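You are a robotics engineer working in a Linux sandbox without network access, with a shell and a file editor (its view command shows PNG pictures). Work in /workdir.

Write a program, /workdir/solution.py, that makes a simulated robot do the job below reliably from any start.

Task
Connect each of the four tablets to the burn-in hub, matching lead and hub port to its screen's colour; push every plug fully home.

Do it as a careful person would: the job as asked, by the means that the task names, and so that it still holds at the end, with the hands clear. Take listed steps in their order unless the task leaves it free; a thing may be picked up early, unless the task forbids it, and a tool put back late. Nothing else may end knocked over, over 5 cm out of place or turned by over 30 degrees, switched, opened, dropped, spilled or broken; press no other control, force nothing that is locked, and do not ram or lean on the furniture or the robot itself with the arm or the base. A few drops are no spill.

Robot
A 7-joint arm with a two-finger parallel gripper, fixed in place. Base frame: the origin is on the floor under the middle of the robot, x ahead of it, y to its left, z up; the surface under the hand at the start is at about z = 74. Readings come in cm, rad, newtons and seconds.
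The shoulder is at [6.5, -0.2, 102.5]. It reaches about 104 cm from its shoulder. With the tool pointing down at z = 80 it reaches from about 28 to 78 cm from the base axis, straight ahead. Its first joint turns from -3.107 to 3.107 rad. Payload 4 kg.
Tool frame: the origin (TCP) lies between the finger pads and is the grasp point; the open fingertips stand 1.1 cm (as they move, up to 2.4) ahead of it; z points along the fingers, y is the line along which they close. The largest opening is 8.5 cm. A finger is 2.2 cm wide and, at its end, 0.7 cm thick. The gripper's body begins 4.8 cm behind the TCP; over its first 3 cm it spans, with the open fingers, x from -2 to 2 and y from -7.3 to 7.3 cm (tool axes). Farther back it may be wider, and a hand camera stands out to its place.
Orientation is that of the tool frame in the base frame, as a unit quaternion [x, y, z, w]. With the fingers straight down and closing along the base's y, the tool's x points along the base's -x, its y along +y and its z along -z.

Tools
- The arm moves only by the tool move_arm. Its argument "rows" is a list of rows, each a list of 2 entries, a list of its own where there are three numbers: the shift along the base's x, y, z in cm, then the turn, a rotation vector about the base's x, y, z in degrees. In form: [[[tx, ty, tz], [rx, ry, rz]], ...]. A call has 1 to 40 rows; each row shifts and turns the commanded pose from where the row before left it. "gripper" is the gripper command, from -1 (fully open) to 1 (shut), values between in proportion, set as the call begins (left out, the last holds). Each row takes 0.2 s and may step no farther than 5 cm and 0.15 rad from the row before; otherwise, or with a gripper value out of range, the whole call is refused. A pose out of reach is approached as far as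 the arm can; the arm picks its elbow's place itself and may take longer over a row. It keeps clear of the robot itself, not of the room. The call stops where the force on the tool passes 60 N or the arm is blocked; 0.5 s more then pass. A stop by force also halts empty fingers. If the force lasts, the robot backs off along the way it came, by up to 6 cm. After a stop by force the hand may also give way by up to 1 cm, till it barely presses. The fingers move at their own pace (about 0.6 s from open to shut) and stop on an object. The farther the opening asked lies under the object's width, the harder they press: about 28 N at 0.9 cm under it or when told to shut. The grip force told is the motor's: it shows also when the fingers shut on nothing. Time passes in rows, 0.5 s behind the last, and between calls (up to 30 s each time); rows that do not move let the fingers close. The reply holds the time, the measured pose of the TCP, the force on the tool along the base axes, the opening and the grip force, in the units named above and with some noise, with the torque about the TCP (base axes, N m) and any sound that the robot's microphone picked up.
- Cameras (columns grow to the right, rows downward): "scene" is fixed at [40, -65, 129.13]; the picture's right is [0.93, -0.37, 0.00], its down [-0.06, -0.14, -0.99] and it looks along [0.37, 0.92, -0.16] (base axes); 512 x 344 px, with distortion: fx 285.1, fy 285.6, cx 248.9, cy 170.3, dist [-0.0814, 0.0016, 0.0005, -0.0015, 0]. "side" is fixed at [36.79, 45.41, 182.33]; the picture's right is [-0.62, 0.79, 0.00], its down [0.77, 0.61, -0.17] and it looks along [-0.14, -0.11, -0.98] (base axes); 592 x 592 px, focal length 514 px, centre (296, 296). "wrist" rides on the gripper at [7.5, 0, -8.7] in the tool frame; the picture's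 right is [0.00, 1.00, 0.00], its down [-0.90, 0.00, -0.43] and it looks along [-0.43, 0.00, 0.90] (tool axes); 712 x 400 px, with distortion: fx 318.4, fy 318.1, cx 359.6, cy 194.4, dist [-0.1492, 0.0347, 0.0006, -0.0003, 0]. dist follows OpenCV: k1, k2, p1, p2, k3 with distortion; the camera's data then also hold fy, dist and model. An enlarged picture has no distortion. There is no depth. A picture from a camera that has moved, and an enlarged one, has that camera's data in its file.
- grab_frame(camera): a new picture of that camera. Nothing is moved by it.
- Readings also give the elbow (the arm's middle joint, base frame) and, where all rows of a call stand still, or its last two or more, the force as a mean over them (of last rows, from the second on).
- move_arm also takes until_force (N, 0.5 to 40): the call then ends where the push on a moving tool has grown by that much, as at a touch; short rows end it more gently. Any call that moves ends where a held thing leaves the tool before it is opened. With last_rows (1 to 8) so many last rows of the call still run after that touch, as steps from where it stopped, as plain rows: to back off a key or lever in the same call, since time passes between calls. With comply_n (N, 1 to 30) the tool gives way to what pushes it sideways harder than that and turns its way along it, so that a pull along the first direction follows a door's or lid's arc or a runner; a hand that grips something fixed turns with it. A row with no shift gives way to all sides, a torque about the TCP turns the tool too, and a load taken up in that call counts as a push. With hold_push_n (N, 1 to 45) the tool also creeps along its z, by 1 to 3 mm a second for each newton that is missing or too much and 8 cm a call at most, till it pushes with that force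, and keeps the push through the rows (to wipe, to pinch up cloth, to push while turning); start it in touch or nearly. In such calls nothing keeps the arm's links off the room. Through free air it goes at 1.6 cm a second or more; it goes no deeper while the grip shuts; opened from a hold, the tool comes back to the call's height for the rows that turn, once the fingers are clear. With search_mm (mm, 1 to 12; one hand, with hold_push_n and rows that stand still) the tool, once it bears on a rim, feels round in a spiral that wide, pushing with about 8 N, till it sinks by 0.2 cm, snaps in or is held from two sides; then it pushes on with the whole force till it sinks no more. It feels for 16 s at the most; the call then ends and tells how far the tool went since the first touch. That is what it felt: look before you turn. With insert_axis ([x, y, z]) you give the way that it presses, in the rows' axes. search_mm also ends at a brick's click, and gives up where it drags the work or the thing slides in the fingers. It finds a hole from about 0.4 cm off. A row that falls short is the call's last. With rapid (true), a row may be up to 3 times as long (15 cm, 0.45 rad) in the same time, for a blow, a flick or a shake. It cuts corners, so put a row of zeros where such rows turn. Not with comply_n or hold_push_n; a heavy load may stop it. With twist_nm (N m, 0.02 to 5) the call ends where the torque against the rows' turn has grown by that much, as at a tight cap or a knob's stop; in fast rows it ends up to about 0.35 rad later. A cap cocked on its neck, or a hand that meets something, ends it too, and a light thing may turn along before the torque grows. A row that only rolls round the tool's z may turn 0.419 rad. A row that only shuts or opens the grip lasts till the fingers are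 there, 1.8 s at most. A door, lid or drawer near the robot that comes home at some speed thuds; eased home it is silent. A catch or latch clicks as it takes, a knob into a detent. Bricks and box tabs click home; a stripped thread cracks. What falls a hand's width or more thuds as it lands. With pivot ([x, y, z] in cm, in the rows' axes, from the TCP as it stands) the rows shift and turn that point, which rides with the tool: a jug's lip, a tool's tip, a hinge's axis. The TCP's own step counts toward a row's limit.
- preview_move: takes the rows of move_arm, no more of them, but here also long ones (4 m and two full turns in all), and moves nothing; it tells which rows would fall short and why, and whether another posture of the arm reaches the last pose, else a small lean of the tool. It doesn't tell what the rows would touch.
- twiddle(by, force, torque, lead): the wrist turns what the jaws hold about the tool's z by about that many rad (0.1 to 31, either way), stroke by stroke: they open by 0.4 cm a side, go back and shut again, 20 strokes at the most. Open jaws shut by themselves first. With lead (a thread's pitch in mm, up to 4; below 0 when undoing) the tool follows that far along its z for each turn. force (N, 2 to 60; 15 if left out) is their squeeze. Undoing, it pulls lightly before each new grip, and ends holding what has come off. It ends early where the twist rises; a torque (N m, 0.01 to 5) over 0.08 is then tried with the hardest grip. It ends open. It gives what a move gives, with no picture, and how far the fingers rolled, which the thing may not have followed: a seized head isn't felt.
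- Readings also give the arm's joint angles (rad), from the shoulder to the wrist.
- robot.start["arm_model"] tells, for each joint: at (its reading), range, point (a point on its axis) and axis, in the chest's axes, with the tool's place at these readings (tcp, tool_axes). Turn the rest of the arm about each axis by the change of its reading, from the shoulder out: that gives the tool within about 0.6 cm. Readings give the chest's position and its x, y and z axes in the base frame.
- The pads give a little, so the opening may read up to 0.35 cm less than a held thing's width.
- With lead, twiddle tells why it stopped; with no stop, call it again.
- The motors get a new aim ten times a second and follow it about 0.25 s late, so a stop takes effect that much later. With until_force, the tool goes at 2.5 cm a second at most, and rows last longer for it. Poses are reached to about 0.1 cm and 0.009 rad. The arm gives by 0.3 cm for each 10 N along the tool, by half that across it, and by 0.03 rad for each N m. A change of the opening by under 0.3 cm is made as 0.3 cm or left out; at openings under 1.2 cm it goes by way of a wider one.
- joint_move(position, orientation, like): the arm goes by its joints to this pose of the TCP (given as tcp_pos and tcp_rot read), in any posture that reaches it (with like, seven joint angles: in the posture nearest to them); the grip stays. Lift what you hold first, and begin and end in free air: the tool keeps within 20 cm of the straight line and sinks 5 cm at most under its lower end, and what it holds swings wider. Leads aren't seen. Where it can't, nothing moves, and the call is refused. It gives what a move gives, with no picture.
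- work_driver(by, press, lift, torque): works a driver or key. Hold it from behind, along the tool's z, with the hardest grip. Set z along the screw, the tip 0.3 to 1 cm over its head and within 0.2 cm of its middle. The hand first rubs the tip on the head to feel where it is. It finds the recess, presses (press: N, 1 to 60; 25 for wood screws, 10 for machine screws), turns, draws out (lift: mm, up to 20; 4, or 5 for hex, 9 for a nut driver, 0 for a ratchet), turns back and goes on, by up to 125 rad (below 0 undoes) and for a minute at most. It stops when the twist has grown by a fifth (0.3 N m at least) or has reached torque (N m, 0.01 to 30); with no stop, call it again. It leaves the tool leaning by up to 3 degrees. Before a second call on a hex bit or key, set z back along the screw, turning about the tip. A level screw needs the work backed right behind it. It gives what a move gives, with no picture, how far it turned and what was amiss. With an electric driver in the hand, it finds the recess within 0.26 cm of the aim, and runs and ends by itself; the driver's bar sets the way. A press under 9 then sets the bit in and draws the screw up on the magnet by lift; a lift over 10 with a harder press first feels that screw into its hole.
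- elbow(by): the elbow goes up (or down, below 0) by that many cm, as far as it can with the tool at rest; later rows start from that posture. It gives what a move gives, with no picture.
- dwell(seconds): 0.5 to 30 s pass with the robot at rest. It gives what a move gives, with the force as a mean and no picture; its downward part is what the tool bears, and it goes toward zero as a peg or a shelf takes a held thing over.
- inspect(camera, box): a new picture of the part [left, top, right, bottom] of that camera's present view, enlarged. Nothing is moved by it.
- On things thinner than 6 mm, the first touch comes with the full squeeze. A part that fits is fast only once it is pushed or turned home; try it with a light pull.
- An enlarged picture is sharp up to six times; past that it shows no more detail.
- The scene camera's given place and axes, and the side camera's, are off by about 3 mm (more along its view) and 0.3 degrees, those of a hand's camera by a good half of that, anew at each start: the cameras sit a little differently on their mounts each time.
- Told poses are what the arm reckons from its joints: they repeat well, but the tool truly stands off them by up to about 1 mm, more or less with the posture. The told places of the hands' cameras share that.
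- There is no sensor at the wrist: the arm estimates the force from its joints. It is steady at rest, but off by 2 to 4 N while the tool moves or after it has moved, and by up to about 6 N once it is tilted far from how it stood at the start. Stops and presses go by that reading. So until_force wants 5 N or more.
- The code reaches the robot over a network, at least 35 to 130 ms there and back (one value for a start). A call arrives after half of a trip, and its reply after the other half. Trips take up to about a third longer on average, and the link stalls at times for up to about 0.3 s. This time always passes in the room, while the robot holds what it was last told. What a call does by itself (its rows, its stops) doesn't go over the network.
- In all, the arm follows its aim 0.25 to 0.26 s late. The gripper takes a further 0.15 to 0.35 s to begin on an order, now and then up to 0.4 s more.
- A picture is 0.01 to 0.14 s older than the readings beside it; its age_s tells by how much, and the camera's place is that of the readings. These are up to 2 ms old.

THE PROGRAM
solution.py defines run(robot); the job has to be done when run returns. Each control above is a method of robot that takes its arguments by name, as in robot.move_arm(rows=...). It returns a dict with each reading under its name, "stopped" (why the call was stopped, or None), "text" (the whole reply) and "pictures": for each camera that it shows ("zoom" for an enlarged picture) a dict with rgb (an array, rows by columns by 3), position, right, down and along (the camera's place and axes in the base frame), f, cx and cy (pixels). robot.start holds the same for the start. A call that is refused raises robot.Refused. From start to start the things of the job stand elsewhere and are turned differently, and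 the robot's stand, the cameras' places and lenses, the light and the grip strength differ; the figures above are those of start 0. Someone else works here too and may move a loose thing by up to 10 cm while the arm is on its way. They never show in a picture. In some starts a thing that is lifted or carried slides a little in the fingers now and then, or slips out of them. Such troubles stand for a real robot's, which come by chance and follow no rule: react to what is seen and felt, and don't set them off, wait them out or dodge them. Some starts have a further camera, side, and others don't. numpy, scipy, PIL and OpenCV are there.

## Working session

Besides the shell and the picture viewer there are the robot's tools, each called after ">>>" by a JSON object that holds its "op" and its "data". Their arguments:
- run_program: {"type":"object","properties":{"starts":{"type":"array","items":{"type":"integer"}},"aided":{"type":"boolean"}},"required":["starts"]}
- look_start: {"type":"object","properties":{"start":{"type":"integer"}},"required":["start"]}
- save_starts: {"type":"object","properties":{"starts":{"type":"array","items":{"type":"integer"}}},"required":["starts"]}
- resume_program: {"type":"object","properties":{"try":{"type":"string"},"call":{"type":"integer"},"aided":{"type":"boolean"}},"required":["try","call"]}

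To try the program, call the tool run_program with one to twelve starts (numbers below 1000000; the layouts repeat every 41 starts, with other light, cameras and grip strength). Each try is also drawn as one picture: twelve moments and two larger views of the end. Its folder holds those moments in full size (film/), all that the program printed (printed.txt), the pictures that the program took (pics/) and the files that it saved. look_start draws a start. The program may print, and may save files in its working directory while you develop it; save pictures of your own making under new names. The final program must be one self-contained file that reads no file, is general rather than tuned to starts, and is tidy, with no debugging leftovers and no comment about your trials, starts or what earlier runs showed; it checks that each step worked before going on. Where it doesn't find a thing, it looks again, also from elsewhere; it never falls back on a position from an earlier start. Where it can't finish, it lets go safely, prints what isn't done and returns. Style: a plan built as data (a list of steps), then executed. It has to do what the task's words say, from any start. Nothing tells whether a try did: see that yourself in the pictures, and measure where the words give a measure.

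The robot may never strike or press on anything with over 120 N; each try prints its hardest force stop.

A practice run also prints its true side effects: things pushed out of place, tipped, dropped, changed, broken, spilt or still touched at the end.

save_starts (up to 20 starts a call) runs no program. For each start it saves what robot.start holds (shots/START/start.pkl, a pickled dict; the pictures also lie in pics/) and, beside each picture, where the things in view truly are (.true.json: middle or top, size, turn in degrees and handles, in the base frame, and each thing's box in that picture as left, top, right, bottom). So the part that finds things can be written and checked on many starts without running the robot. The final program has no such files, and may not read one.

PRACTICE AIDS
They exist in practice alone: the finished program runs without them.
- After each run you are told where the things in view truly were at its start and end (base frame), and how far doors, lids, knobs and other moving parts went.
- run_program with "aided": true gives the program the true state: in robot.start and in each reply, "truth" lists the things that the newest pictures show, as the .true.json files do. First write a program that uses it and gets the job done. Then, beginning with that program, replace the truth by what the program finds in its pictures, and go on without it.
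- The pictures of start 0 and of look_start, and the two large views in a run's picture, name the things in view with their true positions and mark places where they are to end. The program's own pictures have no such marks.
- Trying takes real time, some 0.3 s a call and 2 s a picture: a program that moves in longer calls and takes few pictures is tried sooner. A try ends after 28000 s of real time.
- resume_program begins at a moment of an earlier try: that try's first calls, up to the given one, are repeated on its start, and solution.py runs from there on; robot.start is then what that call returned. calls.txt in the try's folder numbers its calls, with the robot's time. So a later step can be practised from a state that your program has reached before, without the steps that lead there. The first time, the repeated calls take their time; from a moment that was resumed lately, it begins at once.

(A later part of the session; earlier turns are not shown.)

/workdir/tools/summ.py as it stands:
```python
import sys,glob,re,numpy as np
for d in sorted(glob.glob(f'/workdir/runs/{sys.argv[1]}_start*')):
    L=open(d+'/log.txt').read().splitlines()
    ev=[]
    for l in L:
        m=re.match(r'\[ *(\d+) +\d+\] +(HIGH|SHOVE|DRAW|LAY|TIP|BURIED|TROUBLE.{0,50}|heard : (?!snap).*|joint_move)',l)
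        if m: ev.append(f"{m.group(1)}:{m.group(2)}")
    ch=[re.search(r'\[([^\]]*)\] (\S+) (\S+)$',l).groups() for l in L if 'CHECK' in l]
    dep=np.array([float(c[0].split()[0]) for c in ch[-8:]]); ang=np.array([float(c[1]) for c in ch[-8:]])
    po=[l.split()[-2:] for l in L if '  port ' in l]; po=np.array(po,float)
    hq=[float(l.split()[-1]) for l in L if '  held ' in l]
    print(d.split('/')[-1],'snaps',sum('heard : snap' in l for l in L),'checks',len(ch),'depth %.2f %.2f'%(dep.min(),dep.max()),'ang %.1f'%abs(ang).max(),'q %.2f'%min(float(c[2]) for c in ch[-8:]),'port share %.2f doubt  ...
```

```bash
cd /workdir && ls && wc -l src/*.py && cat tools/make.sh && python tools/summ.py 027 | head -80
```

```text
__pycache__
pics
runs
shots
solution.py
src
start0
tmp
tools
  303 src/1_base.py
  228 src/2_fit.py
  216 src/3_rack.py
  109 src/4_table.py
  182 src/5_grip.py
  471 src/6_job.py
 1509 total
#!/bin/bash
# make.sh dev [extra tail] | final
cd /workdir
if [ "$1" = final ]; then cat src/*.py | grep -v '#DEV$' > solution.py; else cat src/*.py tools/tail.py $2 > solution.py; fi
python -m py_compile solution.py && wc -l solution.py
027_start197 snaps 8 checks 17 depth -0.01 0.02 ang 0.8 q 0.90 port share 0.79 doubt 0.057 held n 8 q 1.00 88:BURIED 137:DRAW 272:HIGH 276:LAY 367:HIGH 371:LAY 376:TROUBLE the arm fell short of its aim (stopped in row 7: 
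027_start205 snaps 8 checks 16 depth 0.00 0.02 ang 1.3 q 0.88 port share 0.72 doubt 0.054 held n 8 q 1.00 
027_start207 snaps 9 checks 19 depth -0.01 0.02 ang 0.6 q 0.92 port share 0.66 doubt 0.058 held n 9 q 1.00 56:BURIED 144:BURIED 157:DRAW 177:DRAW 197:DRAW 215:SHOVE 307:BURIED 353:HIGH 357:LAY 358:heard : pop 481:TROUBLE the plug is not in its port
027_start208 snaps 8 checks 16 depth -0.00 0.02 ang 0.3 q 0.93 port share 0.66 doubt 0.054 held n 8 q 1.00 93:BURIED 252:HIGH 256:LAY 309:DRAW
027_start209 snaps 8 checks 16 depth -0.01 0.01 ang 1.6 q 0.97 port share 0.85 doubt 0.054 held n 8 q 1.00 277:DRAW
027_start210 snaps 8 checks 16 depth -0.01 0.02 ang 0.8 q 0.98 port share 0.88 doubt 0.055 held n 8 q 1.00 
027_start211 snaps 8 checks 16 depth -0.01 0.02 ang 0.9 q 0.88 port share 0.82 doubt 0.054 held n 8 q 1.00 204:BURIED
027_start212 snaps 8 checks 16 depth 0.00 0.01 ang 0.8 q 0.90 port share 0.68 doubt 0.058 held n 8 q 1.00 134:LAY 184:BURIED 195:BURIED 206:BURIED 291:HIGH 295:LAY 350:DRAW
027_start214 snaps 8 checks 16 depth -0.01 0.01 ang 0.4 q 0.99 port share 0.69 doubt 0.056 held n 8 q 1.00 
027_start215 snaps 8 checks 16 depth -0.01 0.02 ang 1.1 q 0.94 port share 0.58 doubt 0.061 held n 8 q 1.00 90:BURIED 142:LAY 230:BURIED 241:BURIED 289:DRAW 343:HIGH 347:LAY
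027_start216 snaps 8 checks 16 depth 0.00 0.03 ang 0.4 q 0.93 port share 0.71 doubt 0.054 held n 8 q 1.00 89:BURIED 177:DRAW 197:DRAW 329:HIGH 333:LAY 338:TROUBLE the arm fell short of its aim (stopped in row 8:  352:DRAW 371:DRAW
027_start49 snaps 8 checks 16 depth -0.01 0.02 ang 0.9 q 0.85 port share 0.68 doubt 0.058 held n 8 q 1.00 93:BURIED 143:DRAW 238:HIGH 242:LAY 333:HIGH 337:LAY
```

```bash
cd /workdir && cat src/1_base.py src/2_fit.py
```

```text
"""Connect four tablets to the burn-in hub, each with the lead of its screen's colour.

Everything is found with the wrist camera. The hand works with that camera ahead of the
fingers, so that it sees the nose of the plug it holds. Lengths are in cm, angles in rad.
"""
from collections import Counter
from contextlib import suppress
from dataclasses import dataclass, replace
from itertools import product

import cv2
import numpy as np
from scipy import ndimage
from scipy.spatial.transform import Rotation

import sys  #DEV
log = keep = lambda *a, **k: None  #DEV
UP = np.array([0.0, 0.0, 1.0])
COLOURS = ("red", "green", "blue", "yellow")

# The robot.
SHOULDER = np.array([6.5, -0.2, 102.5])
UPPER_ARM, FOREARM, WRIST_TO_TCP = 42.1, 31.4, 30.9
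FINGERTIP = 2.38            # ahead of the TCP, with the fingers nearly shut
PAD_HALF = 1.1              # half a finger's width
FINGER_THICK = 0.7
FULL_GAP = 8.5

# The rack. Heights are over the table; "back" is behind the front that the ports are in.
TABLE_ABOUT = 74.0
PORT_HEIGHT, SCREEN_HEIGHT, HUB_HEIGHT = 3.1, 3.6, 5.6
PORT_PITCH = 3.6
RACK_HALF_WIDTH = 43.0
LABEL_BACK, LABEL_HALF = 1.47, (1.21, 1.405)
SCREEN_BACK, SCREEN_HALF = 11.8, (10.52, 6.5)


class Trouble(Exception):
    """A step did not work; the text says why."""


class PortLost(Trouble):
    """A port is not where it was last seen."""


class Buried(Trouble):
    """Leads of these colours lie over a plug or its cord and are better moved first."""

    def __init__(self, colours):
        super().__init__(f"it lies under the {' and '.join(colours)} lead")
        self.colours = colours


# ---------------------------------------------------------------- geometry

def wrap(angle):
    return (angle + np.pi) % (2 * np.pi) - np.pi


def unit(v):
    return v / np.linalg.norm(v, axis=-1, keepdims=True)


def level(heading):
    """The level unit vector with that heading."""
    return np.array([np.cos(heading), np.sin(heading), 0.0])


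def heading_of(v):
    return float(np.arctan2(v[1], v[0]))


def bearing(point):
    return heading_of(point - SHOULDER)


def attitude(heading, pitch=0.0, roll=0.0):
    """Tool axes with the camera toward the heading; pitch tips the fingers that way."""
    return Rotation.from_euler("ZXY", [heading, roll, -pitch]).as_matrix() * [1, -1, -1]


def angles_of(axes):
    heading, roll, pitch = Rotation.from_matrix(axes * [1, -1, -1]).as_euler("ZXY")
    return np.array([heading, -pitch, roll])


def wrist_of(tcp, axes):
    return tcp - WRIST_TO_TCP * axes[:, 2]


def posture(tcp, axes):
    """Roughly the joint angles for that pose with the elbow up, and the wrist's distance."""
    wrist = wrist_of(tcp, axes) - SHOULDER
    span, facing = np.linalg.norm(wrist), heading_of(wrist)
    elbow = np.arccos(np.clip((span ** 2 - UPPER_ARM ** 2 - FOREARM ** 2) / (2 * UPPER_ARM * FOREARM), -1, 1))
    lean = np.arccos(wrist[2] / span) - np.arcsin(FOREARM * np.sin(elbow) / span)
    bend = np.pi - lean - elbow - np.arcsin(axes[:, 2] @ level(facing))
    return np.array([facing, lean, 0, elbow, 0, bend, wrap(angles_of(axes)[0] - facing)]), span


def comfortable(tcp, axes):
    """Whether the arm holds that pose with room to spare and its wrist well bent."""
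    joints, span = posture(tcp, axes)
    twist = np.arctan2(abs(axes[:, 2] @ level(joints[0] + np.pi / 2)), joints[5])
    return 27.5 < span < 71 and joints[5] > 0.15 and abs(joints[6]) + twist < 2.9


# ---------------------------------------------------------------- pictures

class View:
    """A picture and its camera; offset is how far that camera sits from its told place."""

    def __init__(self, picture, offset=0.0):
        self.rgb = picture.get("rgb")
        self.position = np.asarray(picture["position"], float) + offset
        self.axes = np.array([picture["right"], picture["down"], picture["along"]], float)
        self.focal = np.array([picture["f"], picture.get("fy", picture["f"])])
        self.centre = np.array([picture["cx"], picture["cy"]]) - 0.5
        self.dist = picture.get("dist")

    def project(self, points):
        """Pixels of these points; far outside the picture where the camera can't see them."""
        local = (np.asarray(points, float) - self.position) @ self.axes.T
        depth = np.maximum(local[..., 2], 1e-3)
        x, y = local[..., 0] / depth, local[..., 1] / depth
        r2 = x * x + y * y
        if self.dist is not None:
            k1, k2, p1, p2, k3 = self.dist
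            scale = 1 + r2 * (k1 + r2 * (k2 + r2 * k3))
            x, y = (x * scale + 2 * p1 * x * y + p2 * (r2 + 2 * x * x),
                    y * scale + p1 * (r2 + 2 * y * y) + 2 * p2 * x * y)
        pixels = np.stack([x, y], -1) * self.focal + self.centre
        return np.where((r2 < 3.2)[..., None], pixels, -1e4)

    def inside(self, pixels, margin=1.0):
        height, width = self.rgb.shape[:2]
        return ((pixels >= margin) & (pixels <= np.array([width, height]) - 1 - margin)).all(-1)

    def sample(self, pixels, image=None):
        """The picture's values at a grid of pixels."""
        pixels = pixels.astype(np.float32)
        return cv2.remap(self.rgb if image is None else image, pixels[..., 0], pixels[..., 1],
                         cv2.INTER_LINEAR, borderMode=cv2.BORDER_REPLICATE)

    def clear_of_hand(self, points):
        """Which points are in the picture and ahead of the fingertips in it."""
        local = (points - self.position) @ self.axes.T
        return self.inside(self.project(points)) & (local[..., 1] < 0.095 * local[..., 2])


def plane_grid(origin, across, along, half_across, half_along, step):
    """Points on a plane, row by row: columns run with across, rows with along."""
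    a = np.arange(-round(half_across / step), round(half_across / step) + 1) * step
    b = np.arange(-round(half_along / step), round(half_along / step) + 1) * step
    return origin + a[None, :, None] * across + b[:, None, None] * along


HUES = {"red": 0.0, "yellow": 62.0, "green": 155.0, "blue": 232.0}


def chroma(rgb, backdrop):
    """Colour as a complex number, zero at the backdrop's colour however bright that is."""
    logs = np.log(rgb.astype(np.float32) + 6) - np.log(backdrop + 6).astype(np.float32)
    red, green, blue = np.moveaxis(logs, -1, 0)
    return red - (green + blue) / 2 + 0.866j * (green - blue)


def colour_masks(rgb, backdrop, least):
    """For each colour, where the picture has it with at least that strength, less its blur."""
    tint = chroma(rgb, backdrop)
    strength = np.abs(tint) * (rgb.max(-1) > 35)
    strong = strength > np.maximum(least, 0.4 * cv2.dilate(np.minimum(strength, 1.5), np.ones((7, 7))))
    return {colour: strong & (np.abs(wrap(np.angle(tint) - np.radians(hue))) < 0.5)
            for colour, hue in HUES.items()}


def backdrop_of(rgb):
    """The colour of the light, dull surface that fills most of the picture."""
    pixels = rgb.reshape(-1, 3)[::7].astype(np.float32)
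    top = pixels.max(1)
    dull = top - pixels.min(1) < 0.5 * top
    if dull.sum() < 50:
        return np.full(3, 170.0)
    return np.median(pixels[dull & (top >= np.percentile(top[dull], 40))], axis=0)


# ---------------------------------------------------------------- the arm

class Hand:
    """The arm, its gripper and its camera."""

    def __init__(self, robot):
        self.robot = robot
        self.mount = np.zeros(3)        # how far the camera sits from its told place, in tool axes
        self.note(robot.start)
        camera = robot.start["pictures"]["wrist"]
        self.lens = {key: camera[key] for key in ("f", "fy", "cx", "cy", "dist") if key in camera}
        self.frame_size = np.array(camera["rgb"].shape[1::-1])
        self.camera_place = (np.asarray(camera["position"]) - self.tcp) @ self.axes
        self.camera_axes = np.array([camera[key] for key in ("right", "down", "along")]) @ self.axes

    def note(self, reply):
        self.tcp = np.array(reply["tcp_pos"], float)
        self.axes = Rotation.from_quat(reply["tcp_rot"]).as_matrix()
        self.force = np.array(reply["wrist_force"], float)
        self.gap = float(reply["finger_gap"])
        self.joints = np.array(reply["joint angles"], float)
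        return reply

    def rows(self, rows, gap=None, **options):
        """Run rows of (shift, turn); gap is the opening asked of the fingers."""
        if gap is not None:
            options["gripper"] = float(np.clip(1 - 2 * gap / FULL_GAP, -1, 1))
        rows = [[[float(x) for x in shift], [float(x) for x in np.degrees(turn)]]
                for shift, turn in rows]
        for first in range(0, len(rows), 40):
            reply = self.note(self.robot.move_arm(rows=rows[first:first + 40], **options))
            if reply["stopped"]:
                break
        return reply

    def wait(self, count=2, gap=None):
        return self.rows([(np.zeros(3), np.zeros(3))] * count, gap)

    def shift(self, by, step=3.0, rest=0, gap=None, **options):
        count = max(1, int(np.ceil(np.linalg.norm(by) / step)))
        return self.rows([(by / count, np.zeros(3))] * count + [(np.zeros(3), np.zeros(3))] * rest,
                         gap, **options)

    def path(self, poses, step):
        """Rows through these poses, turning the way that keeps the last joint in its range."""
        tcp, angles = self.tcp, angles_of(self.axes)
        facing = bearing(wrist_of(tcp, self.axes)) + self.joints[4] + self.joints[6]
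        angles[0] = facing + wrap(angles[0] - facing)
        rows, axes = [], self.axes
        for goal, goal_axes in poses:
            goal_angles = angles_of(goal_axes)
            facing = bearing(wrist_of(goal, goal_axes))
            goal_angles[0] = facing + wrap(goal_angles[0] - facing)
            turn = goal_angles - angles
            count = int(np.ceil(max(np.linalg.norm(goal - tcp) / step,
                                    np.linalg.norm(turn) / 0.125, 1e-6)))
            for i in range(1, count + 1):
                following = attitude(*(angles + turn * i / count))
                rows.append(((goal - tcp) / count, Rotation.from_matrix(following @ axes.T).as_rotvec()))
                axes = following
            tcp, angles = goal, goal_angles
        return rows

    def move(self, *poses, step=4.0, rest=1, gap=None, **options):
        """Go through these (tcp, axes) poses and check that the last one was reached."""
        rows = self.path(poses, step) + [(np.zeros(3), np.zeros(3))] * rest
        reply = self.rows(rows, gap, **options)
        goal, axes = poses[-1]
        turn = Rotation.from_matrix(axes @ self.axes.T).magnitude()
        if reply["stopped"] or np.linalg.norm(goal - self.tcp) > 0.8 or turn > 0.06:
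            raise Trouble(f"the arm fell short of its aim ({reply['stopped'] or 'out of reach'})")
        return reply

    def reset_posture(self, tcp, axes):
        """Go to a pose high over the table with the elbow up and the wrist unwound."""
        try:
            self.note(self.robot.joint_move(
                position=tcp.tolist(), orientation=Rotation.from_matrix(axes).as_quat().tolist(),
                like=posture(tcp, axes)[0].tolist()))
        except self.robot.Refused:
            log('joint_move refused', sys.exc_info()[1], self.joints)  #DEV
            self.move((tcp, axes))
            self.note(self.robot.elbow(by=20))
        self.move((tcp, axes))

    def eye_pose(self, eye, axes):
        """The pose with these tool axes that has the camera at the eye."""
        return eye - axes @ self.camera_place, axes

    def in_line_with_fingers(self, eye, points):
        """Which lines of sight through these points meet a finger, before or behind them."""
        eye, points = (eye - self.tcp) @ self.axes, (points - self.tcp) @ self.axes
        half = np.array([PAD_HALF + 0.05, FINGER_THICK / 2 + 0.15, 2.05])
        return np.any([crosses_box(eye, points, np.array([0, side * (self.gap + FINGER_THICK) / 2, FINGERTIP - 2]), half)
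                       for side in (-1, 1)], axis=0)

    @property
    def lowest(self):
        """The height of the fingertips' lowest edge."""
        return (self.tcp[2] + FINGERTIP * self.axes[2, 2] - PAD_HALF * abs(self.axes[2, 0])
                - (self.gap / 2 + FINGER_THICK) * abs(self.axes[2, 1]))

    def view(self, picture):
        return View(picture, self.axes @ self.mount)

    def look(self):
        return self.view(self.robot.grab_frame(camera="wrist")["pictures"]["wrist"])

    def look_at(self, point, zoom):
        """An enlarged picture round that point."""
        right, down, along = self.camera_axes @ self.axes.T
        camera = self.view(dict(self.lens, position=self.tcp + self.axes @ self.camera_place,
                                right=right, down=down, along=along))
        half = self.frame_size / (2 * zoom)
        middle = np.clip(camera.project(point), half, self.frame_size - half)
        box = [int(x) for x in np.concatenate([middle - half, middle + half])]
        return self.view(self.robot.inspect(camera="wrist", box=box)["pictures"]["zoom"])

# ---------------------------------------------------------------- fitting outlines to pictures

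def find_edges(view, backdrop, points, outward, tangents, hues, reach):
    """Pixels where the picture has an edge within reach of each outline point, and which of
    them were found. With a hue, the edge is where that colour ends; with nan, any edge."""
    per_cm = np.median(view.focal[0] / np.linalg.norm(points - view.position, axis=1))
    step, side = 0.5 / per_cm, 10
    count = int(np.ceil(reach / step)) + side
    steps = np.arange(-count, count + 1) * step
    line = points[:, None] + steps[None, :, None] * outward[:, None]
    profile = np.mean([view.sample(view.project(line + along / per_cm * tangents[:, None]))
                       for along in (-3, -1.5, 0, 1.5, 3)], axis=0)
    coloured = ~np.isnan(hues)
    tint = (chroma(profile, backdrop) * np.exp(-1j * np.radians(np.nan_to_num(hues)))[:, None])
    tint = tint.real - 0.8 * np.abs(tint.imag)
    tint = np.clip(tint, 0, 0.9)
    fall = -ndimage.gaussian_filter1d(tint, 3.0, axis=1, order=1) * 7.5
    slope = np.linalg.norm(ndimage.gaussian_filter1d(profile, 2.0, axis=1, order=1), axis=2) * 5
    strength = np.where(coloured[:, None], fall / 0.14, slope / 14)
    nearness = 1 - 0.5 * (steps / (reach + side * step)) ** 2
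    peak = np.argmax((strength * nearness)[:, side:-side], axis=1) + side
    rows = np.arange(len(points))
    window = profile[rows[:, None], peak[:, None] + np.arange(-side, side + 1)]
    within, without = window[:, :3].mean(1), window[:, -3:].mean(1)
    contrast = within - without
    share = np.einsum("ijk,ik->ij", window - without[:, None], contrast) / ((contrast ** 2).sum(1)[:, None] + 1)
    by_share = np.clip(share, 0, 1).sum(1) - side - 0.5
    before, top, after = (slope[rows, peak + i] for i in (-1, 0, 1))
    by_slope = np.clip(0.5 * (before - after) / np.minimum(before - 2 * top + after, -1e-6), -1, 1)
    offset = steps[peak] + step * np.where(coloured, by_share, by_slope)
    pixels = view.project(points + offset[:, None] * outward)
    found = (strength[rows, peak] > 1) & (peak > side) & (peak < len(steps) - side - 1)
    return pixels, found & view.inside(pixels, 5)


def fit_outline(view, outline, pose, start, spread, reaches):
    """Move a thing till its outline lies on the picture's edges.

    outline(x, fine) gives points, outward and along directions in the thing's own axes, and
    their hues; pose(x) gives its place and axes. x is held to the start within the spread.
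    Returns x, its covariance and the share of the coloured outline that found its edge."""
    x, share, covariance = np.array(start, float), 0.0, np.diag(np.square(spread))
    backdrop = backdrop_of(view.rgb)
    for reach in reaches:
        place, axes = pose(x)
        edges = outline(x, reach < 0.08)
        shown = view.inside(view.project(place + edges[0] @ axes.T), 5)
        if shown.sum() < 8:
            return x, covariance, 0.0
        own, outward, tangents, hues = (part[shown] for part in edges)
        points, outward, tangents = place + own @ axes.T, outward @ axes.T, tangents @ axes.T
        pixels, found = find_edges(view, backdrop, points, outward, tangents, hues, reach)
        normals = unit(view.project(points + 0.01 * tangents) - view.project(points))[:, ::-1] * [1, -1]

        def misses(y):
            at, turned = pose(y)
            return ((view.project(at + own @ turned.T) - pixels) * normals).sum(1)[found]

        per_cm = view.focal[0] / np.linalg.norm(place - view.position)
        noise = max(0.7, 0.15 * reach * per_cm)
        for _ in range(4):
            miss = misses(x)
            slopes = np.array([(misses(x + 1e-4 * change) - miss) / 1e-4 for change in np.eye(len(x))]).T
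            weight = 0.25 / (noise ** 2 + miss ** 2)
            covariance = np.linalg.inv(slopes.T * weight @ slopes + np.diag(1 / np.square(spread)))
            x = x - covariance @ (slopes.T * weight @ miss + (x - start) / np.square(spread))
        coloured = ~np.isnan(hues)
        close = np.abs(misses(x)) < max(1.5, 0.025 * per_cm)
        share = float((close & coloured[found]).sum() / max(coloured.sum(), 1))
    return x, covariance, share


def crosses_box(eye, points, middle, half):
    """Which lines of sight from the eye through the points pass through a box along the axes."""
    direction = points - eye
    direction = np.where(np.abs(direction) < 1e-9, 1e-9, direction)
    a, b = (middle - half - eye) / direction, (middle + half - eye) / direction
    return np.minimum(a, b).max(-1) < np.maximum(a, b).min(-1)


def box_outline(eye, middle, half, radius, spacing, directions=(0, 1, 2)):
    """The straight parts of a rounded box's outline as seen from the eye."""
    parts = [np.zeros((0, 3, 3))]
    inner = np.asarray(half) - radius
    for i in directions:
        tangent, first, second = np.roll(np.eye(3), -i, axis=0)
        along = np.linspace(-0.9, 0.9, max(2, round(1.8 * inner[i] / spacing))) * inner[i]
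        for a in (first, -first):
            for b in (second, -second):
                core = middle + (a + b) * inner
                normal = unit(np.cross(tangent, core - eye))
                normal *= np.sign(normal @ (a + b))
                if normal @ a >= 0 and normal @ b >= 0:
                    parts.append(np.array([[core + radius * normal + t * tangent, normal, tangent]
                                           for t in along]))
    return np.concatenate(parts)


def straight_edge(middle, tangent, half, outward, spacing):
    along = np.linspace(-half, half, max(2, round(2 * half / spacing)))
    return np.array([[np.add(middle, t * np.array(tangent)), outward, tangent] for t in along], float)


# ---------------------------------------------------------------- plugs

@dataclass(frozen=True)
class Kind:
    """A kind of plug: a coloured body with a metal nose. Its own x points to the nose and its
    origin is the middle of the body's front."""
    name: str
    length: float
    width: float
    height: float
    rounding: float
    nose: float
    nose_width: float
    nose_height: float


WIDE = Kind("wide", 2.58, 1.583, 0.972, 0.189, 0.908, 1.201, 0.468)
SMALL = Kind("small", 2.289, 1.238, 0.796, 0.182, 0.662, 0.835, 0.27)
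KINDS = (WIDE, SMALL)
BOOT = 1.0                  # the sleeve between the body and the cord


def plug_outline(kind, colour, eye, with_nose):
    """The edges of a plug that show from the eye, which is given in the plug's own axes."""
    body = box_outline(eye, np.array([-kind.length / 2, 0, 0]),
                       np.array([kind.length, kind.width, kind.height]) / 2, kind.rounding, 0.05)
    nose_half = np.array([kind.nose, kind.nose_width, kind.nose_height]) / 2
    nose_middle = np.array([kind.nose / 2, 0, 0])
    in_front = eye[0] > 0
    hidden = crosses_box(eye, body[:, 0], np.array([-kind.length - 1.0, 0, 0]), np.array([1.0, 0.33, 0.3]))
    hidden &= body[:, 0, 0] < 0.3 - kind.length
    if in_front:
        hidden |= crosses_box(eye, body[:, 0], nose_middle, nose_half + 0.05)
    parts = [body[~hidden]]
    up = np.sign(eye[2])
    if eye[0] > 0.1 * abs(eye[2]):
        parts.append(straight_edge([0, 0, up * nose_half[2]], [0, 1, 0], 0.85 * nose_half[1], [0, 0, -up], 0.07))
    coloured = sum(len(part) for part in parts)
    if with_nose:
        shank = np.array([nose_half[0] - 0.17, *nose_half[1:]])
        parts.append(box_outline(eye, nose_middle - [0.08, 0, 0], shank, 0, 0.05, directions=(0,)))
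    edges = np.concatenate(parts)
    hues = np.where(np.arange(len(edges)) < coloured, HUES[colour], np.nan)
    return edges[:, 0], edges[:, 1], edges[:, 2], hues


def plug_axes(heading, pitch=0.0, roll=0.0):
    """A plug's own axes; pitch lifts its nose."""
    return Rotation.from_euler("ZYX", [heading, -pitch, roll]).as_matrix()


def box_corners(start, end, width, height):
    """The corners of a box that runs from start to end along x."""
    return np.array([[x, y * width / 2, z * height / 2] for x in (start, end) for y in (-1, 1) for z in (-1, 1)])


@dataclass
class Plug:
    """A plug where it is or is to be: place is the middle of its body's front."""
    colour: str
    kind: Kind
    place: np.ndarray
    axes: np.ndarray
    quality: float = 0.0

    def point(self, along):
        return self.place + along * self.axes[:, 0]

    @property
    def key(self):
        return self.colour, self.kind

    @property
    def middle(self):
        return self.point(-self.kind.length / 2)

    @property
    def heading(self):
        return heading_of(self.axes[:, 0])

    @property
    def on_edge(self):
        return abs(self.axes[2, 1]) > 0.75

    def in_tool(self, hand):
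        return replace(self, place=(self.place - hand.tcp) @ hand.axes, axes=hand.axes.T @ self.axes)

    def in_room(self, hand):
        return replace(self, place=hand.tcp + hand.axes @ self.place, axes=hand.axes @ self.axes)

    def parts(self):
        """The corners of its body, its boot and its nose."""
        kind = self.kind
        return [self.place + corners @ self.axes.T for corners in (
            box_corners(-kind.length, 0, kind.width - 0.1, kind.height - 0.1),
            box_corners(-kind.length - BOOT, -kind.length, 0.5, 0.4),
            box_corners(0.1, kind.nose, kind.nose_width, kind.nose_height))]


def refine_plug(view, guess, spread, reaches, hand=None):
    """The plug whose outline fits the picture; spread is in the guess's level axes. With a
    hand, the edges that show against its fingers are left out."""
    frame = plug_axes(guess.heading)

    def pose(x):
        return guess.place + frame @ x[:3], plug_axes(*x[3:])

    def outline(x, fine):
        place, axes = pose(x)
        edges = plug_outline(guess.kind, guess.colour, (view.position - place) @ axes, fine and not guess.on_edge)
        if hand is None:
            return edges
        shown = ~hand.in_line_with_fingers(view.position, place + edges[0] @ axes.T)
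        return [part[shown] for part in edges]

    start = [0, 0, 0, guess.heading, np.arcsin(guess.axes[2, 0]), np.arctan2(*guess.axes[2, 1:])]
    x, _, share = fit_outline(view, outline, pose, start, spread, reaches)
    return Plug(guess.colour, guess.kind, *pose(x), share)


def fit_held(view, guess, hand):
    """The plug in the fingers: first how far it has slid and tipped, then how high it sits."""
    rough = refine_plug(view, guess, [0.5, 0.1, 0.01, 0.01, 0.3, 0.01], [1.0, 0.5, 0.25, 0.12], hand)
    return refine_plug(view, rough, [0.2, 0.1, 0.25, 0.02, 0.1, 0.02], [0.1, 0.07, 0.05, 0.05], hand)
```

```bash
cd /workdir && cat src/3_rack.py src/4_table.py
```

```text
# ---------------------------------------------------------------- the rack

class Rack:
    """Where the rack stands: origin is the middle of its front, at the ports' height.
    ports holds, for each plug's colour and kind, that plug as it is to sit when fully home."""

    def __init__(self, origin, heading):
        self.origin, self.heading, self.ports = origin, heading, {}

    @property
    def inward(self):
        return level(self.heading)

    @property
    def left(self):
        return level(self.heading + np.pi / 2)

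    @property
    def table(self):
        return self.origin[2] - PORT_HEIGHT

    def point(self, out, left, height):
        """The point that far in front of the rack, to the left, and over the table."""
        return self.origin - out * self.inward + left * self.left + (height - PORT_HEIGHT) * UP

    def out(self, points):
        return (self.origin - points) @ self.inward

    def aside(self, points):
        return (points - self.origin) @ self.left

    def set_port(self, colour, kind, place, heading):
        self.ports[colour, kind] = Plug(colour, kind, place, plug_axes(heading))

    def move_port(self, key, place, heading):
        """Put a port right; the hub's other ports go along with it."""
        old = self.ports[key]
        for other in [(colour, WIDE) for colour in COLOURS] if old.kind is WIDE else [key]:
            offset = (self.ports[other].place - old.place) @ old.axes
            self.set_port(*other, place + plug_axes(heading) @ offset, heading)

    def lift(self, by):
        self.origin = self.origin + by * UP
        for port in self.ports.values():
            port.place = port.place + by * UP


def find_screens(view):
    """The screens in a picture from above: colour -> (middle, long way, whether it shows whole)."""
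    step = 0.3
    below = np.append(view.position[:2], TABLE_ABOUT + SCREEN_HEIGHT)
    grid = plane_grid(below, level(0), level(np.pi / 2), 90, 90, step)
    pixels = view.project(grid)
    seen = view.inside(pixels)
    well_seen = ndimage.binary_erosion(view.clear_of_hand(grid), iterations=2)
    screens = {}
    for colour, mask in colour_masks(view.sample(pixels), backdrop_of(view.rgb), 0.3).items():
        mask = cv2.morphologyEx((mask & seen).astype(np.uint8), cv2.MORPH_OPEN, np.ones((5, 5)))
        for contour in sorted(cv2.findContours(mask, cv2.RETR_EXTERNAL, cv2.CHAIN_APPROX_NONE)[0],
                              key=cv2.contourArea):
            (column, row), sides, degrees = cv2.minAreaRect(contour)
            short, long = sorted(step * np.array(sides))
            if cv2.contourArea(contour) * step ** 2 > 70 and 7 < short < 16 and long < 26:
                whole = well_seen[contour[:, 0, 1], contour[:, 0, 0]].all() and short > 11.5 and long > 19.5
                way = level(np.radians(degrees + 90 * (sides[1] > sides[0])))
                screens[colour] = grid[round(row), round(column)], way, whole
    return screens


def rack_by_screens(screens):
    """The rack and the tablets' ports as the screens place them; the hub is mid-row."""
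    middles = np.array([middle for middle, _, _ in screens.values()])
    middle = middles.mean(0)
    inward = np.append(np.linalg.svd((middles - middle)[:, :2])[2][1], 0)
    inward *= np.sign(inward @ (middle - SHOULDER))
    drop = (PORT_HEIGHT - SCREEN_HEIGHT) * UP
    rack = Rack(middle - SCREEN_BACK * inward + drop, heading_of(inward))
    for colour, (middle, way, whole) in screens.items():
        askew = whole and abs(way @ rack.left) > 0.05
        way = way * np.sign(way @ inward) if askew else inward
        rack.set_port(colour, SMALL, middle - SCREEN_BACK * way + drop, heading_of(way))
    return rack


def find_rack(hand):
    """Look round from above until all four screens have shown whole."""
    def pose(facing, radius):
        eye = np.append((SHOULDER + radius * level(facing))[:2], TABLE_ABOUT + 50)
        return hand.eye_pose(eye, attitude(facing, 0.55))

    facing = bearing(hand.tcp)
    hand.reset_posture(*pose(facing, 50))
    glimpsed, whole, rack = {}, {}, None
    for turn, radius in [(0, 50), (0, 54), (0.3, 58), (-0.3, 58), (0.6, 50), (-0.6, 50),
                         (0, 46), (1.1, 50), (-1.1, 50), (0, 64)]:
        try:
            if rack is None:
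                hand.move(pose(facing + turn, radius), gap=FULL_GAP)
            else:
                hand.move(hand.eye_pose(rack.point(6, 20 * turn, radius), attitude(rack.heading, 0.55)))
        except Trouble:
            continue
        screens = find_screens(hand.look())
        glimpsed.update(screens)
        whole.update({colour: screen for colour, screen in screens.items() if screen[2]})
        log('screens', turn, radius, list(glimpsed), list(whole))  #DEV
        if len(glimpsed) == len(COLOURS):
            rack = rack_by_screens({**glimpsed, **whole})
        elif glimpsed:
            facing = bearing(np.mean([middle for middle, _, _ in glimpsed.values()], axis=0))
        if len(whole) == len(COLOURS):
            break
    if rack is None:
        raise Trouble("the four screens were not all found")
    return rack


def find_labels(view, rack):
    """The coloured labels on top of the hub, one over each port: colour -> middle."""
    step, area = 0.1, 4 * LABEL_HALF[0] * LABEL_HALF[1]
    grid = plane_grid(rack.point(-LABEL_BACK, 0, HUB_HEIGHT), rack.left, rack.inward, 12, 12, step)
    seen = view.clear_of_hand(grid)
    labels = {}
    for colour, mask in colour_masks(view.sample(view.project(grid)), backdrop_of(view.rgb), 0.2).items():
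        _, _, stats, middles = cv2.connectedComponentsWithStats((mask & seen).astype(np.uint8))
        for (_, _, width, depth, count), (column, row) in zip(stats[1:], middles[1:]):
            if count * step ** 2 > 0.7 * area and width * step < 3.6 and depth * step < 3.3:
                labels[colour] = grid[round(row), round(column)]
    return labels


def read_hub(hand, rack):
    """Read the colours and places of the hub's ports off its labels."""
    labels = {}
    for out, left, height in [(2, 0, 15), (4, 3, 19), (0, -3, 19), (6, -5, 13), (3, 6, 13), (8, 0, 25)]:
        try:
            hand.move(reaching(rack.point(out, left, height), rack.heading), rest=2)
        except Trouble:
            continue
        labels.update(find_labels(hand.look(), rack))
        if len(labels) == len(COLOURS):
            break
    else:
        raise Trouble("the hub's four labels were not all found")
    row = sorted(COLOURS, key=lambda colour: rack.aside(labels[colour]))
    heading = heading_of(labels[row[-1]] - labels[row[0]]) - np.pi / 2
    middle = np.mean(list(labels.values()), axis=0) + (PORT_HEIGHT - HUB_HEIGHT) * UP
    for i, colour in enumerate(row):
        rack.set_port(colour, WIDE, middle + plug_axes(heading) @ [-LABEL_BACK, (i - 1.5) * PORT_PITCH, 0], heading)


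def marks_outline(rack, port):
    """The edges of the coloured marks over a port, in that port's axes: the hub's four labels
    for a wide plug, the tablet's screen for a small one."""
    if port.kind is WIDE:
        marks = [(colour, (rack.ports[colour, WIDE].place - port.place) @ port.axes
                  + [LABEL_BACK, 0, HUB_HEIGHT - PORT_HEIGHT], LABEL_HALF) for colour in COLOURS]
    else:
        marks = [(port.colour, [SCREEN_BACK, 0, SCREEN_HEIGHT - PORT_HEIGHT], SCREEN_HALF)]
    edges, hues = [], []
    for colour, middle, half in marks:
        for i, sign in ((0, -1), (0, 1), (1, -1), (1, 1)):
            outward = sign * np.eye(3)[i]
            edges.append(straight_edge(middle + half[i] * outward, np.eye(3)[1 - i], half[1 - i] - 0.35,
                                       outward, 0.2))
            hues += [HUES[colour]] * len(edges[-1])
    edges = np.concatenate(edges)
    return edges[:, 0], edges[:, 1], edges[:, 2], np.array(hues)


def measure_port(view, rack, key):
    """Measure a port by the marks over it, and return it."""
    port = rack.ports[key]
    edges = marks_outline(rack, port)
    x, covariance, share = fit_outline(
        view, lambda *_: edges, lambda x: (x[:3], plug_axes(x[3])),
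        np.append(port.place, port.heading), [1.0, 1.0, 0.3, 0.05], [2.0, 1.0, 0.5, 0.2, 0.12, 0.1])
    doubt = np.sqrt(np.trace(covariance[:3, :3]))
    log('  port', key[0], key[1].name, (x[:3] - port.place) @ port.axes, round(np.degrees(wrap(x[3] - port.heading)), 2), round(share, 2), round(doubt, 3))  #DEV
    keep('port', (view, port))  #DEV
    if share < 0.4 or doubt > 0.1:
        raise PortLost(f"the marks over the {port.colour} port could not be measured")
    rack.move_port(key, x[:3], x[3])
    return rack.ports[key]


def calibrate_camera(hand, rack):
    """Measure the hub with the hand spun three ways; the differences tell where the camera sits."""
    key, terms, places = (COLOURS[0], WIDE), [], []
    middle = np.mean([rack.ports[colour, WIDE].place for colour in COLOURS], axis=0)
    tcp, axes = reaching(middle - 2 * rack.inward + 12 * UP, rack.heading)
    for spin in (1.5, 0, -1.5):
        try:
            hand.move((tcp, axes @ Rotation.from_rotvec([0, 0, spin]).as_matrix()), rest=2)
            places.append(measure_port(hand.look(), rack, key).place)
            terms.append(np.hstack([np.eye(3), -hand.axes[:, :2]]))
        except Trouble:
            continue
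    if len(places) < 2:
        raise Trouble("the hub could not be measured")
    x = np.linalg.lstsq(np.vstack(terms), np.concatenate(places), rcond=None)[0]
    log('camera', x[3:], np.vstack(terms) @ x - np.concatenate(places))  #DEV
    rack.lift(x[2] - rack.origin[2])
    rack.move_port(key, x[:3], rack.ports[key].heading)
    rack.origin = rack.origin + rack.inward * np.clip(-rack.out(x[:3]), -1, 1)
    hand.mount[:2] += x[3:]


def reaching(tcp, heading, least=0.0):
    """The pose at that place and heading with the least pitch that the arm holds well."""
    for pitch in least + np.array([0, 0.1, 0.2, 0.3, 0.4, 0.5, 0.6, -0.1, -0.2, -0.3]):
        if comfortable(tcp, attitude(heading, pitch)):
            return tcp, attitude(heading, pitch)
    raise Trouble("a place is out of reach")


# ---------------------------------------------------------------- what lies on the table

class Chart:
    """Pictures laid flat on a level patch: where each lead's colour shows on it."""

    def __init__(self, views, middle, heading, half_across, half_along, step):
        self.middle, self.step, self.eye = middle, step, views[0].position
        self.directions = np.array([level(heading + np.pi / 2), level(heading)])
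        self.grid = plane_grid(middle, *self.directions, half_across, half_along, step)
        self.seen = np.zeros(self.grid.shape[:2], bool)
        self.masks = {colour: self.seen.copy() for colour in COLOURS}
        for view in views:
            pixels = view.project(self.grid)
            inside = view.inside(pixels)
            for colour, mask in colour_masks(view.sample(pixels), backdrop_of(view.rgb), 0.3).items():
                self.masks[colour] |= mask & inside
            self.seen |= view.clear_of_hand(self.grid)
        self.clutter = np.any(list(self.masks.values()), axis=0)

    def cells(self, points):
        """The column and row of these points."""
        return (points - self.middle) @ self.directions.T / self.step + np.array(self.seen.shape[::-1]) // 2

    def read(self, image, points):
        column, row = np.moveaxis(self.cells(points), -1, 0)
        return ndimage.map_coordinates(image.astype(float), [np.atleast_1d(row), np.atleast_1d(column)], order=1)

    def room(self, taken):
        """Each cell's distance from the nearest taken one."""
        return cv2.distanceTransform((~taken).astype(np.uint8), cv2.DIST_L2, 5) * self.step

    def distances(self, point):
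        return np.linalg.norm((self.grid - point)[..., :2], axis=-1)

    def shadow(self, points):
        """The cells that the hull of these points hides from the camera."""
        rays = points - self.eye
        flat = self.eye + rays * (self.middle[2] - self.eye[2]) / rays[:, 2:]
        image = np.zeros(self.seen.shape, np.uint8)
        cv2.fillConvexPoly(image, cv2.convexHull(np.round(16 * self.cells(flat)).astype(np.int32)), 1, shift=4)
        return image > 0


def plug_seeds(chart, rack, colour, seated):
    """Where that colour lies thicker than a cord, the thickest first; seated plugs are left out."""
    bridged = chart.room(chart.room(chart.masks[colour]) > 0.5) > 0.5
    mask = (chart.masks[colour] | bridged & chart.clutter) & (rack.out(chart.grid) > 0.3)
    for plug in seated:
        mask &= chart.room(chart.shadow(np.vstack(plug.parts()))) > 0.35
    thickness = cv2.GaussianBlur(mask.astype(np.float32), (0, 0), 0.6 / chart.step)
    peaks = (thickness > 0.36) & (thickness == ndimage.maximum_filter(thickness, round(2.4 / chart.step)))
    return list(chart.grid[peaks][np.argsort(-thickness[peaks])])


def match_plug(view, rack, colour, kinds, near, reach):
    """The plug of that colour that lies within reach of that point, or None: every kind is
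    tried at every heading, flat and on its edge."""
    if not kinds:
        return None
    middle = np.append(near[:2], rack.table + 0.45)
    chart = Chart([view], middle, 0, reach + 3, reach + 3, 0.06)
    mine = chart.masks[colour]
    unknown = chart.clutter | ~view.inside(view.project(chart.grid))
    evidence = np.where(mine, 1, np.where(unknown, 0.2, -1)).astype(np.float32)
    border = round(reach / chart.step)
    best = (-np.inf,)
    for kind, roll, heading in product(kinds, (0, np.pi / 2), np.arange(48) * np.pi / 24):
        centre = np.append(middle[:2], rack.table + (kind.width if roll else kind.height - 0.06) / 2)
        guess = Plug(colour, kind, centre + kind.length / 2 * level(heading), plug_axes(heading, 0, roll))
        body, boot, nose = (chart.shadow(part)[border:-border, border:-border] for part in guess.parts())
        shape, nose = (body | boot).astype(np.float32), (nose & ~body).astype(np.float32)
        score = cv2.matchTemplate(evidence, shape, cv2.TM_CCORR)
        score -= 2 * cv2.matchTemplate(mine.astype(np.float32), nose, cv2.TM_CCORR)
        _, top, _, cell = cv2.minMaxLoc(score)
        if top > best[0]:
            shift = (np.array(cell) - border) @ chart.directions * chart.step
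            best = top, top / shape.sum(), replace(guess, place=guess.place + shift)
    _, filled, guess = best
    if filled < 0.35:
        return None
    plug = refine_plug(view, guess, [0.3, 0.3, 0.15, 0.15, 0.06, 0.12], [0.3, 0.15, 0.1, 0.07, 0.06])
    log('  match', colour, plug.kind.name, 'EDGE' * bool(plug.on_edge), round(best[0] * chart.step ** 2, 2), round(filled, 2), round(plug.quality, 2))  #DEV
    return plug if plug.quality > 0.35 else None


def leads_over(chart, plug):
    """The colours of the leads that lie against a plug or cross over its cord near it."""
    distances = chart.distances(plug.middle)
    pieces, _ = ndimage.label(chart.masks[plug.colour], np.ones((3, 3)))
    uncut = np.isin(pieces, pieces[distances < 0.8]) & (pieces > 0)
    near = distances < 1.8
    if uncut.any() and distances[uncut].max() < 14:
        near |= chart.distances(chart.grid[uncut][np.argmax(distances[uncut])]) < 0.7
    return [colour for colour, mask in chart.masks.items() if colour != plug.colour and (mask & near).any()]


def trace_cord(chart, plug):
    """Points about a cm apart from a plug's middle along its cord, as far as it can be followed."""
    cord, way, hidden = chart.grid[chart.masks[plug.colour]], -level(plug.heading), 0
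    points = [np.append(plug.middle[:2], chart.middle[2]) + along * way for along in range(3)]
    while len(points) < 40 and hidden < 8:
        ahead = points[-1] + way
        near = cord[np.linalg.norm(cord - ahead, axis=1) < 0.7 + 0.15 * hidden]
        hidden = 0 if len(near) else hidden + 1
        points.append(ahead if hidden else near.mean(0))
        way = unit(0.5 * way + points[-1] - points[-2])
    return np.array(points)
```

```bash
cd /workdir && cat src/5_grip.py
```

```text
# ---------------------------------------------------------------- choosing where to take hold

LOW = 0.15                  # the fingertips over the table in a full grip
HIGH = {WIDE: 0.46, SMALL: 0.36}    # and in a grip over a cord that lies alongside
CARRY = 4.6                 # how far a plug is lifted to be carried
PINCH_OPENING = 1.5
LEAD_REACH = 38.0           # how far apart a lead's ends may be taken, with slack to spare
PITCHES = (0, 0.1, 0.2, 0.3, 0.4, 0.5, 0.6, 0.7)


@dataclass(frozen=True)
class Grip:
    """A pose in which to close the fingers. Only a direct one can put a plug into its port."""
    tcp: np.ndarray
    axes: np.ndarray
    direct: bool = False

    @classmethod
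    def at(cls, spot, height, heading, pitch, direct=False):
        """The grip with the fingertips over that spot and their lowest edge at that height."""
        axes = attitude(heading, pitch)
        tip = np.append(spot[:2], height + PAD_HALF * abs(np.sin(pitch)))
        return cls(tip - FINGERTIP * axes[:, 2], axes, direct)

    def raised(self, by=0.0):
        return self.tcp + by * UP, self.axes

    def hover(self):
        """The pose from which to look at what is to be gripped."""
        heading, pitch, _ = angles_of(self.axes)
        back = 4.5 * np.clip(1 - pitch / 0.4, 0, 1)
        return self.tcp - 8.5 * self.axes[:, 2] - back * level(heading), self.axes

    @property
    def reached(self):
        return comfortable(*self.raised()) and comfortable(*self.hover())


def any_grip(spot, height, heading, turns):
    """A grip at that spot that the arm reaches, turned and pitched as little as can be; or None."""
    grips = (Grip.at(spot, height, heading + turn, pitch)
             for turn in turns for pitch in PITCHES + (-0.1, -0.2, -0.3))
    return next((grip for grip in grips if grip.reached), None)


def body_grip(plug, spot, height):
    """A grip round a plug at that spot, only to move it elsewhere; or None."""
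    return any_grip(spot, height, plug.heading, (0, np.pi, 0.25, -0.25, np.pi + 0.25, np.pi - 0.25, 0.5, -0.5))


def direct_grip(plug, floor, pitch):
    """The grip on a plug with its underside at that height from which it can go fully home."""
    back = max(0.5 - 0.65 * np.sin(pitch), 0.27) + PAD_HALF * np.cos(pitch)
    return Grip.at(plug.point(-back), floor + max(LOW - 0.2 * pitch, 0.07), plug.heading, pitch, direct=True)


def port_pitches(port):
    """The pitches with which the arm reaches a port; steep ones hold badly, so only at need."""
    pitches = [pitch for pitch in PITCHES
               if comfortable(*direct_grip(port, port.place[2] - port.kind.height / 2, pitch).raised())]
    return [pitch for pitch in pitches if pitch <= max(0.3, pitches[0])]


def grip_for_port(plug, rack):
    """The most upright grip that reaches both a plug on the table and its port, or None."""
    grips = (direct_grip(plug, rack.table, pitch) for pitch in port_pitches(rack.ports[plug.key]))
    return None if plug.on_edge else next((grip for grip in grips if grip.reached), None)


def choose_grip(plug, rack):
    grip = grip_for_port(plug, rack) or body_grip(plug, plug.middle, rack.table + LOW)
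    if grip is None:
        raise Trouble("the plug is out of reach")
    return grip


def sits_well(held):
    """Whether a plug, given in tool axes, is held firmly and can go home with the fingers clear."""
    corners = np.array([[PAD_HALF, 0, FINGERTIP - 2.8], [PAD_HALF, 0, FINGERTIP], [-PAD_HALF, 0, FINGERTIP]])
    along, _, up = ((corners - held.place) @ held.axes).T
    return along.max() < -0.12 and up.min() < 0 and along[1:].mean() > 0.1 - held.kind.length


class Surroundings:
    """What is in the fingers' way on a chart."""

    def __init__(self, chart, rack, seated):
        self.chart, self.rack, self.seated = chart, rack, seated

    def obstacles(self, own, cords=True, noses=True):
        """The cells of other plugs, if asked out to their noses, and if asked of the cords;
        the cells marked as own are left out."""
        others = self.chart.clutter & ~own
        others = cv2.morphologyEx(others.astype(np.uint8), cv2.MORPH_OPEN, np.ones((2, 2))) > 0
        plugs = np.any([self.chart.room(~(mask & others)) > 0.45 for mask in self.chart.masks.values()], axis=0)
        return (self.chart.room(plugs) < (1.3 if noses else 0.6)) | (others & cords)

    def round_plug(self, plug, **which):
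        """The obstacles other than that plug and the start of its cord."""
        chart, (body, boot, _) = self.chart, plug.parts()
        outline = chart.shadow(body) | chart.shadow(np.vstack([boot, boot - plug.axes[:, 0]]))
        return self.obstacles((chart.room(outline) < 0.3) & chart.masks[plug.colour], **which)

    def has_room(self, grip, opening, taken):
        """Whether the fingers can come down to that grip at that opening, and close."""
        ahead, aside = plug_axes(angles_of(grip.axes)[0]).T[:2]
        tips, pads, knuckles = (
            plane_grid(grip.tcp + (FINGERTIP - up) * grip.axes[:, 2], aside, ahead, opening / 2 + thick, half, 0.1)
            for up, thick, half in ((0, FINGER_THICK + 0.1, PAD_HALF + 0.2), (3, 1.4, 1.5), (5, 2.8, 1.5)))
        for plug in self.seated:
            along, across, _ = np.moveaxis((pads - plug.place) @ plug.axes, -1, 0)
            if ((along > -plug.kind.length - BOOT) & (np.abs(across) < plug.kind.width / 2)).any():
                return False
        return (self.chart.read(taken, tips).max() < 0.5 and self.rack.out(tips).min() > 1.2
                and self.rack.out(knuckles).min() > 0.3)

    def covered(self, plug):
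        """Whether another lead lies across the plug's body or nose."""
        body, _, nose = plug.parts()
        inner = self.chart.room(~(self.chart.shadow(body) | self.chart.shadow(nose))) > 0.12
        return (inner & self.chart.clutter & ~self.chart.masks[plug.colour]).sum() * self.chart.step ** 2 > 0.06

    def overhung(self, plug):
        """Whether the plug lies where the cords of seated plugs are still off the table."""
        return any(np.linalg.norm(other.place - plug.middle) < 11.5 for other in self.seated)

    def opening(self, plug, grip, **which):
        """The opening with which the fingers can come down on either side of the plug, or None."""
        taken, across = self.round_plug(plug, **which), np.ptp(plug.parts()[0] @ grip.axes[:, 1]) + 0.1
        return next((gap for gap in (across + 1.2, across + 0.7) if self.has_room(grip, gap, taken)), None)

    def pinch(self, plug, spot):
        """A grip on the plug's cord at that spot, or None if it isn't straight and clear there."""
        chart = self.chart
        stretch = chart.grid[chart.masks[plug.colour] & (chart.distances(spot) < 1.3)]
        if len(stretch) * chart.step ** 2 < 0.4 or not 3 < self.rack.out(spot) < 29:
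            return None
        middle = stretch.mean(0)
        spreads, directions = np.linalg.eigh(np.cov((stretch - middle)[:, :2].T))
        if spreads[0] > 0.19 ** 2 or spreads[1] < 0.6 ** 2:
            return None
        along = np.append(directions[:, 1], 0)
        along *= np.sign(along @ (plug.middle - middle))
        grip = any_grip(middle, self.rack.table + 0.05, heading_of(along), (0, np.pi))
        strand = np.abs((chart.grid - middle) @ np.cross(UP, along)) < 0.5
        own = chart.masks[plug.colour] & (strand | (chart.distances(plug.middle) < 2))
        return grip if grip and self.has_room(grip, PINCH_OPENING, self.obstacles(own)) else None


def free_spots(chart, rack, near):
    """Places on the table with no lead round them, the roomiest and nearest first."""
    room = chart.room(chart.clutter | ~chart.seen)[::8, ::8]
    spots = chart.grid[::8, ::8] * [1, 1, 0] + rack.table * UP
    out = rack.out(spots)
    usable = (out > 7) & (out < 24) & (np.abs(rack.aside(spots)) < RACK_HALF_WIDTH - 5)
    score = np.minimum(room, 5) - 0.12 * np.linalg.norm((spots - near)[..., :2], axis=-1)
    return spots[usable][np.argsort(-score[usable])]


def choose_pull(chart, rack, cord, grip, anchor):
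    """Where to draw a pinched cord so that its plug, trailing it, comes to lie in the clear.
    cord runs from the plug to the pinch; anchor is where the lead is plugged in, or None."""
    room = chart.room(chart.clutter & np.all([chart.distances(point) > 1.1 for point in cord], axis=0))
    links = np.linalg.norm(np.diff(cord, axis=0), axis=1)
    reach = np.inf if anchor is None else max(LEAD_REACH - links.sum(), np.linalg.norm(cord[-1] - anchor))
    away, (heading, pitch, _) = heading_of(cord[-1] - cord[-3]), angles_of(grip.axes)
    options = []
    for turn in np.arange(-5, 6) * 0.3:
        chain = cord.copy()
        for length in range(1, 21):
            chain[-1] += level(away + turn)
            for i in reversed(range(len(links))):
                chain[i] = chain[i + 1] + links[i] * unit(chain[i] - chain[i + 1])
            goal = Grip.at(chain[-1], rack.table + 0.3, heading + wrap(heading_of(chain[-1] - chain[-3]) - away), pitch)
            if not (4 < rack.out(chain[-1]) < 30 and comfortable(*goal.raised())):
                break
            slack = anchor is None or np.linalg.norm(chain[-1] - anchor) < reach
            if slack and np.linalg.norm(chain[0] - cord[0]) > 2.5 and 5 < rack.out(chain[0]) < 25:
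                options.append((min(chart.read(room, chain[0])[0], 4) - 0.08 * length - 0.3 * abs(turn), goal))
    return max(options, key=lambda option: option[0])[1] if options else None
```

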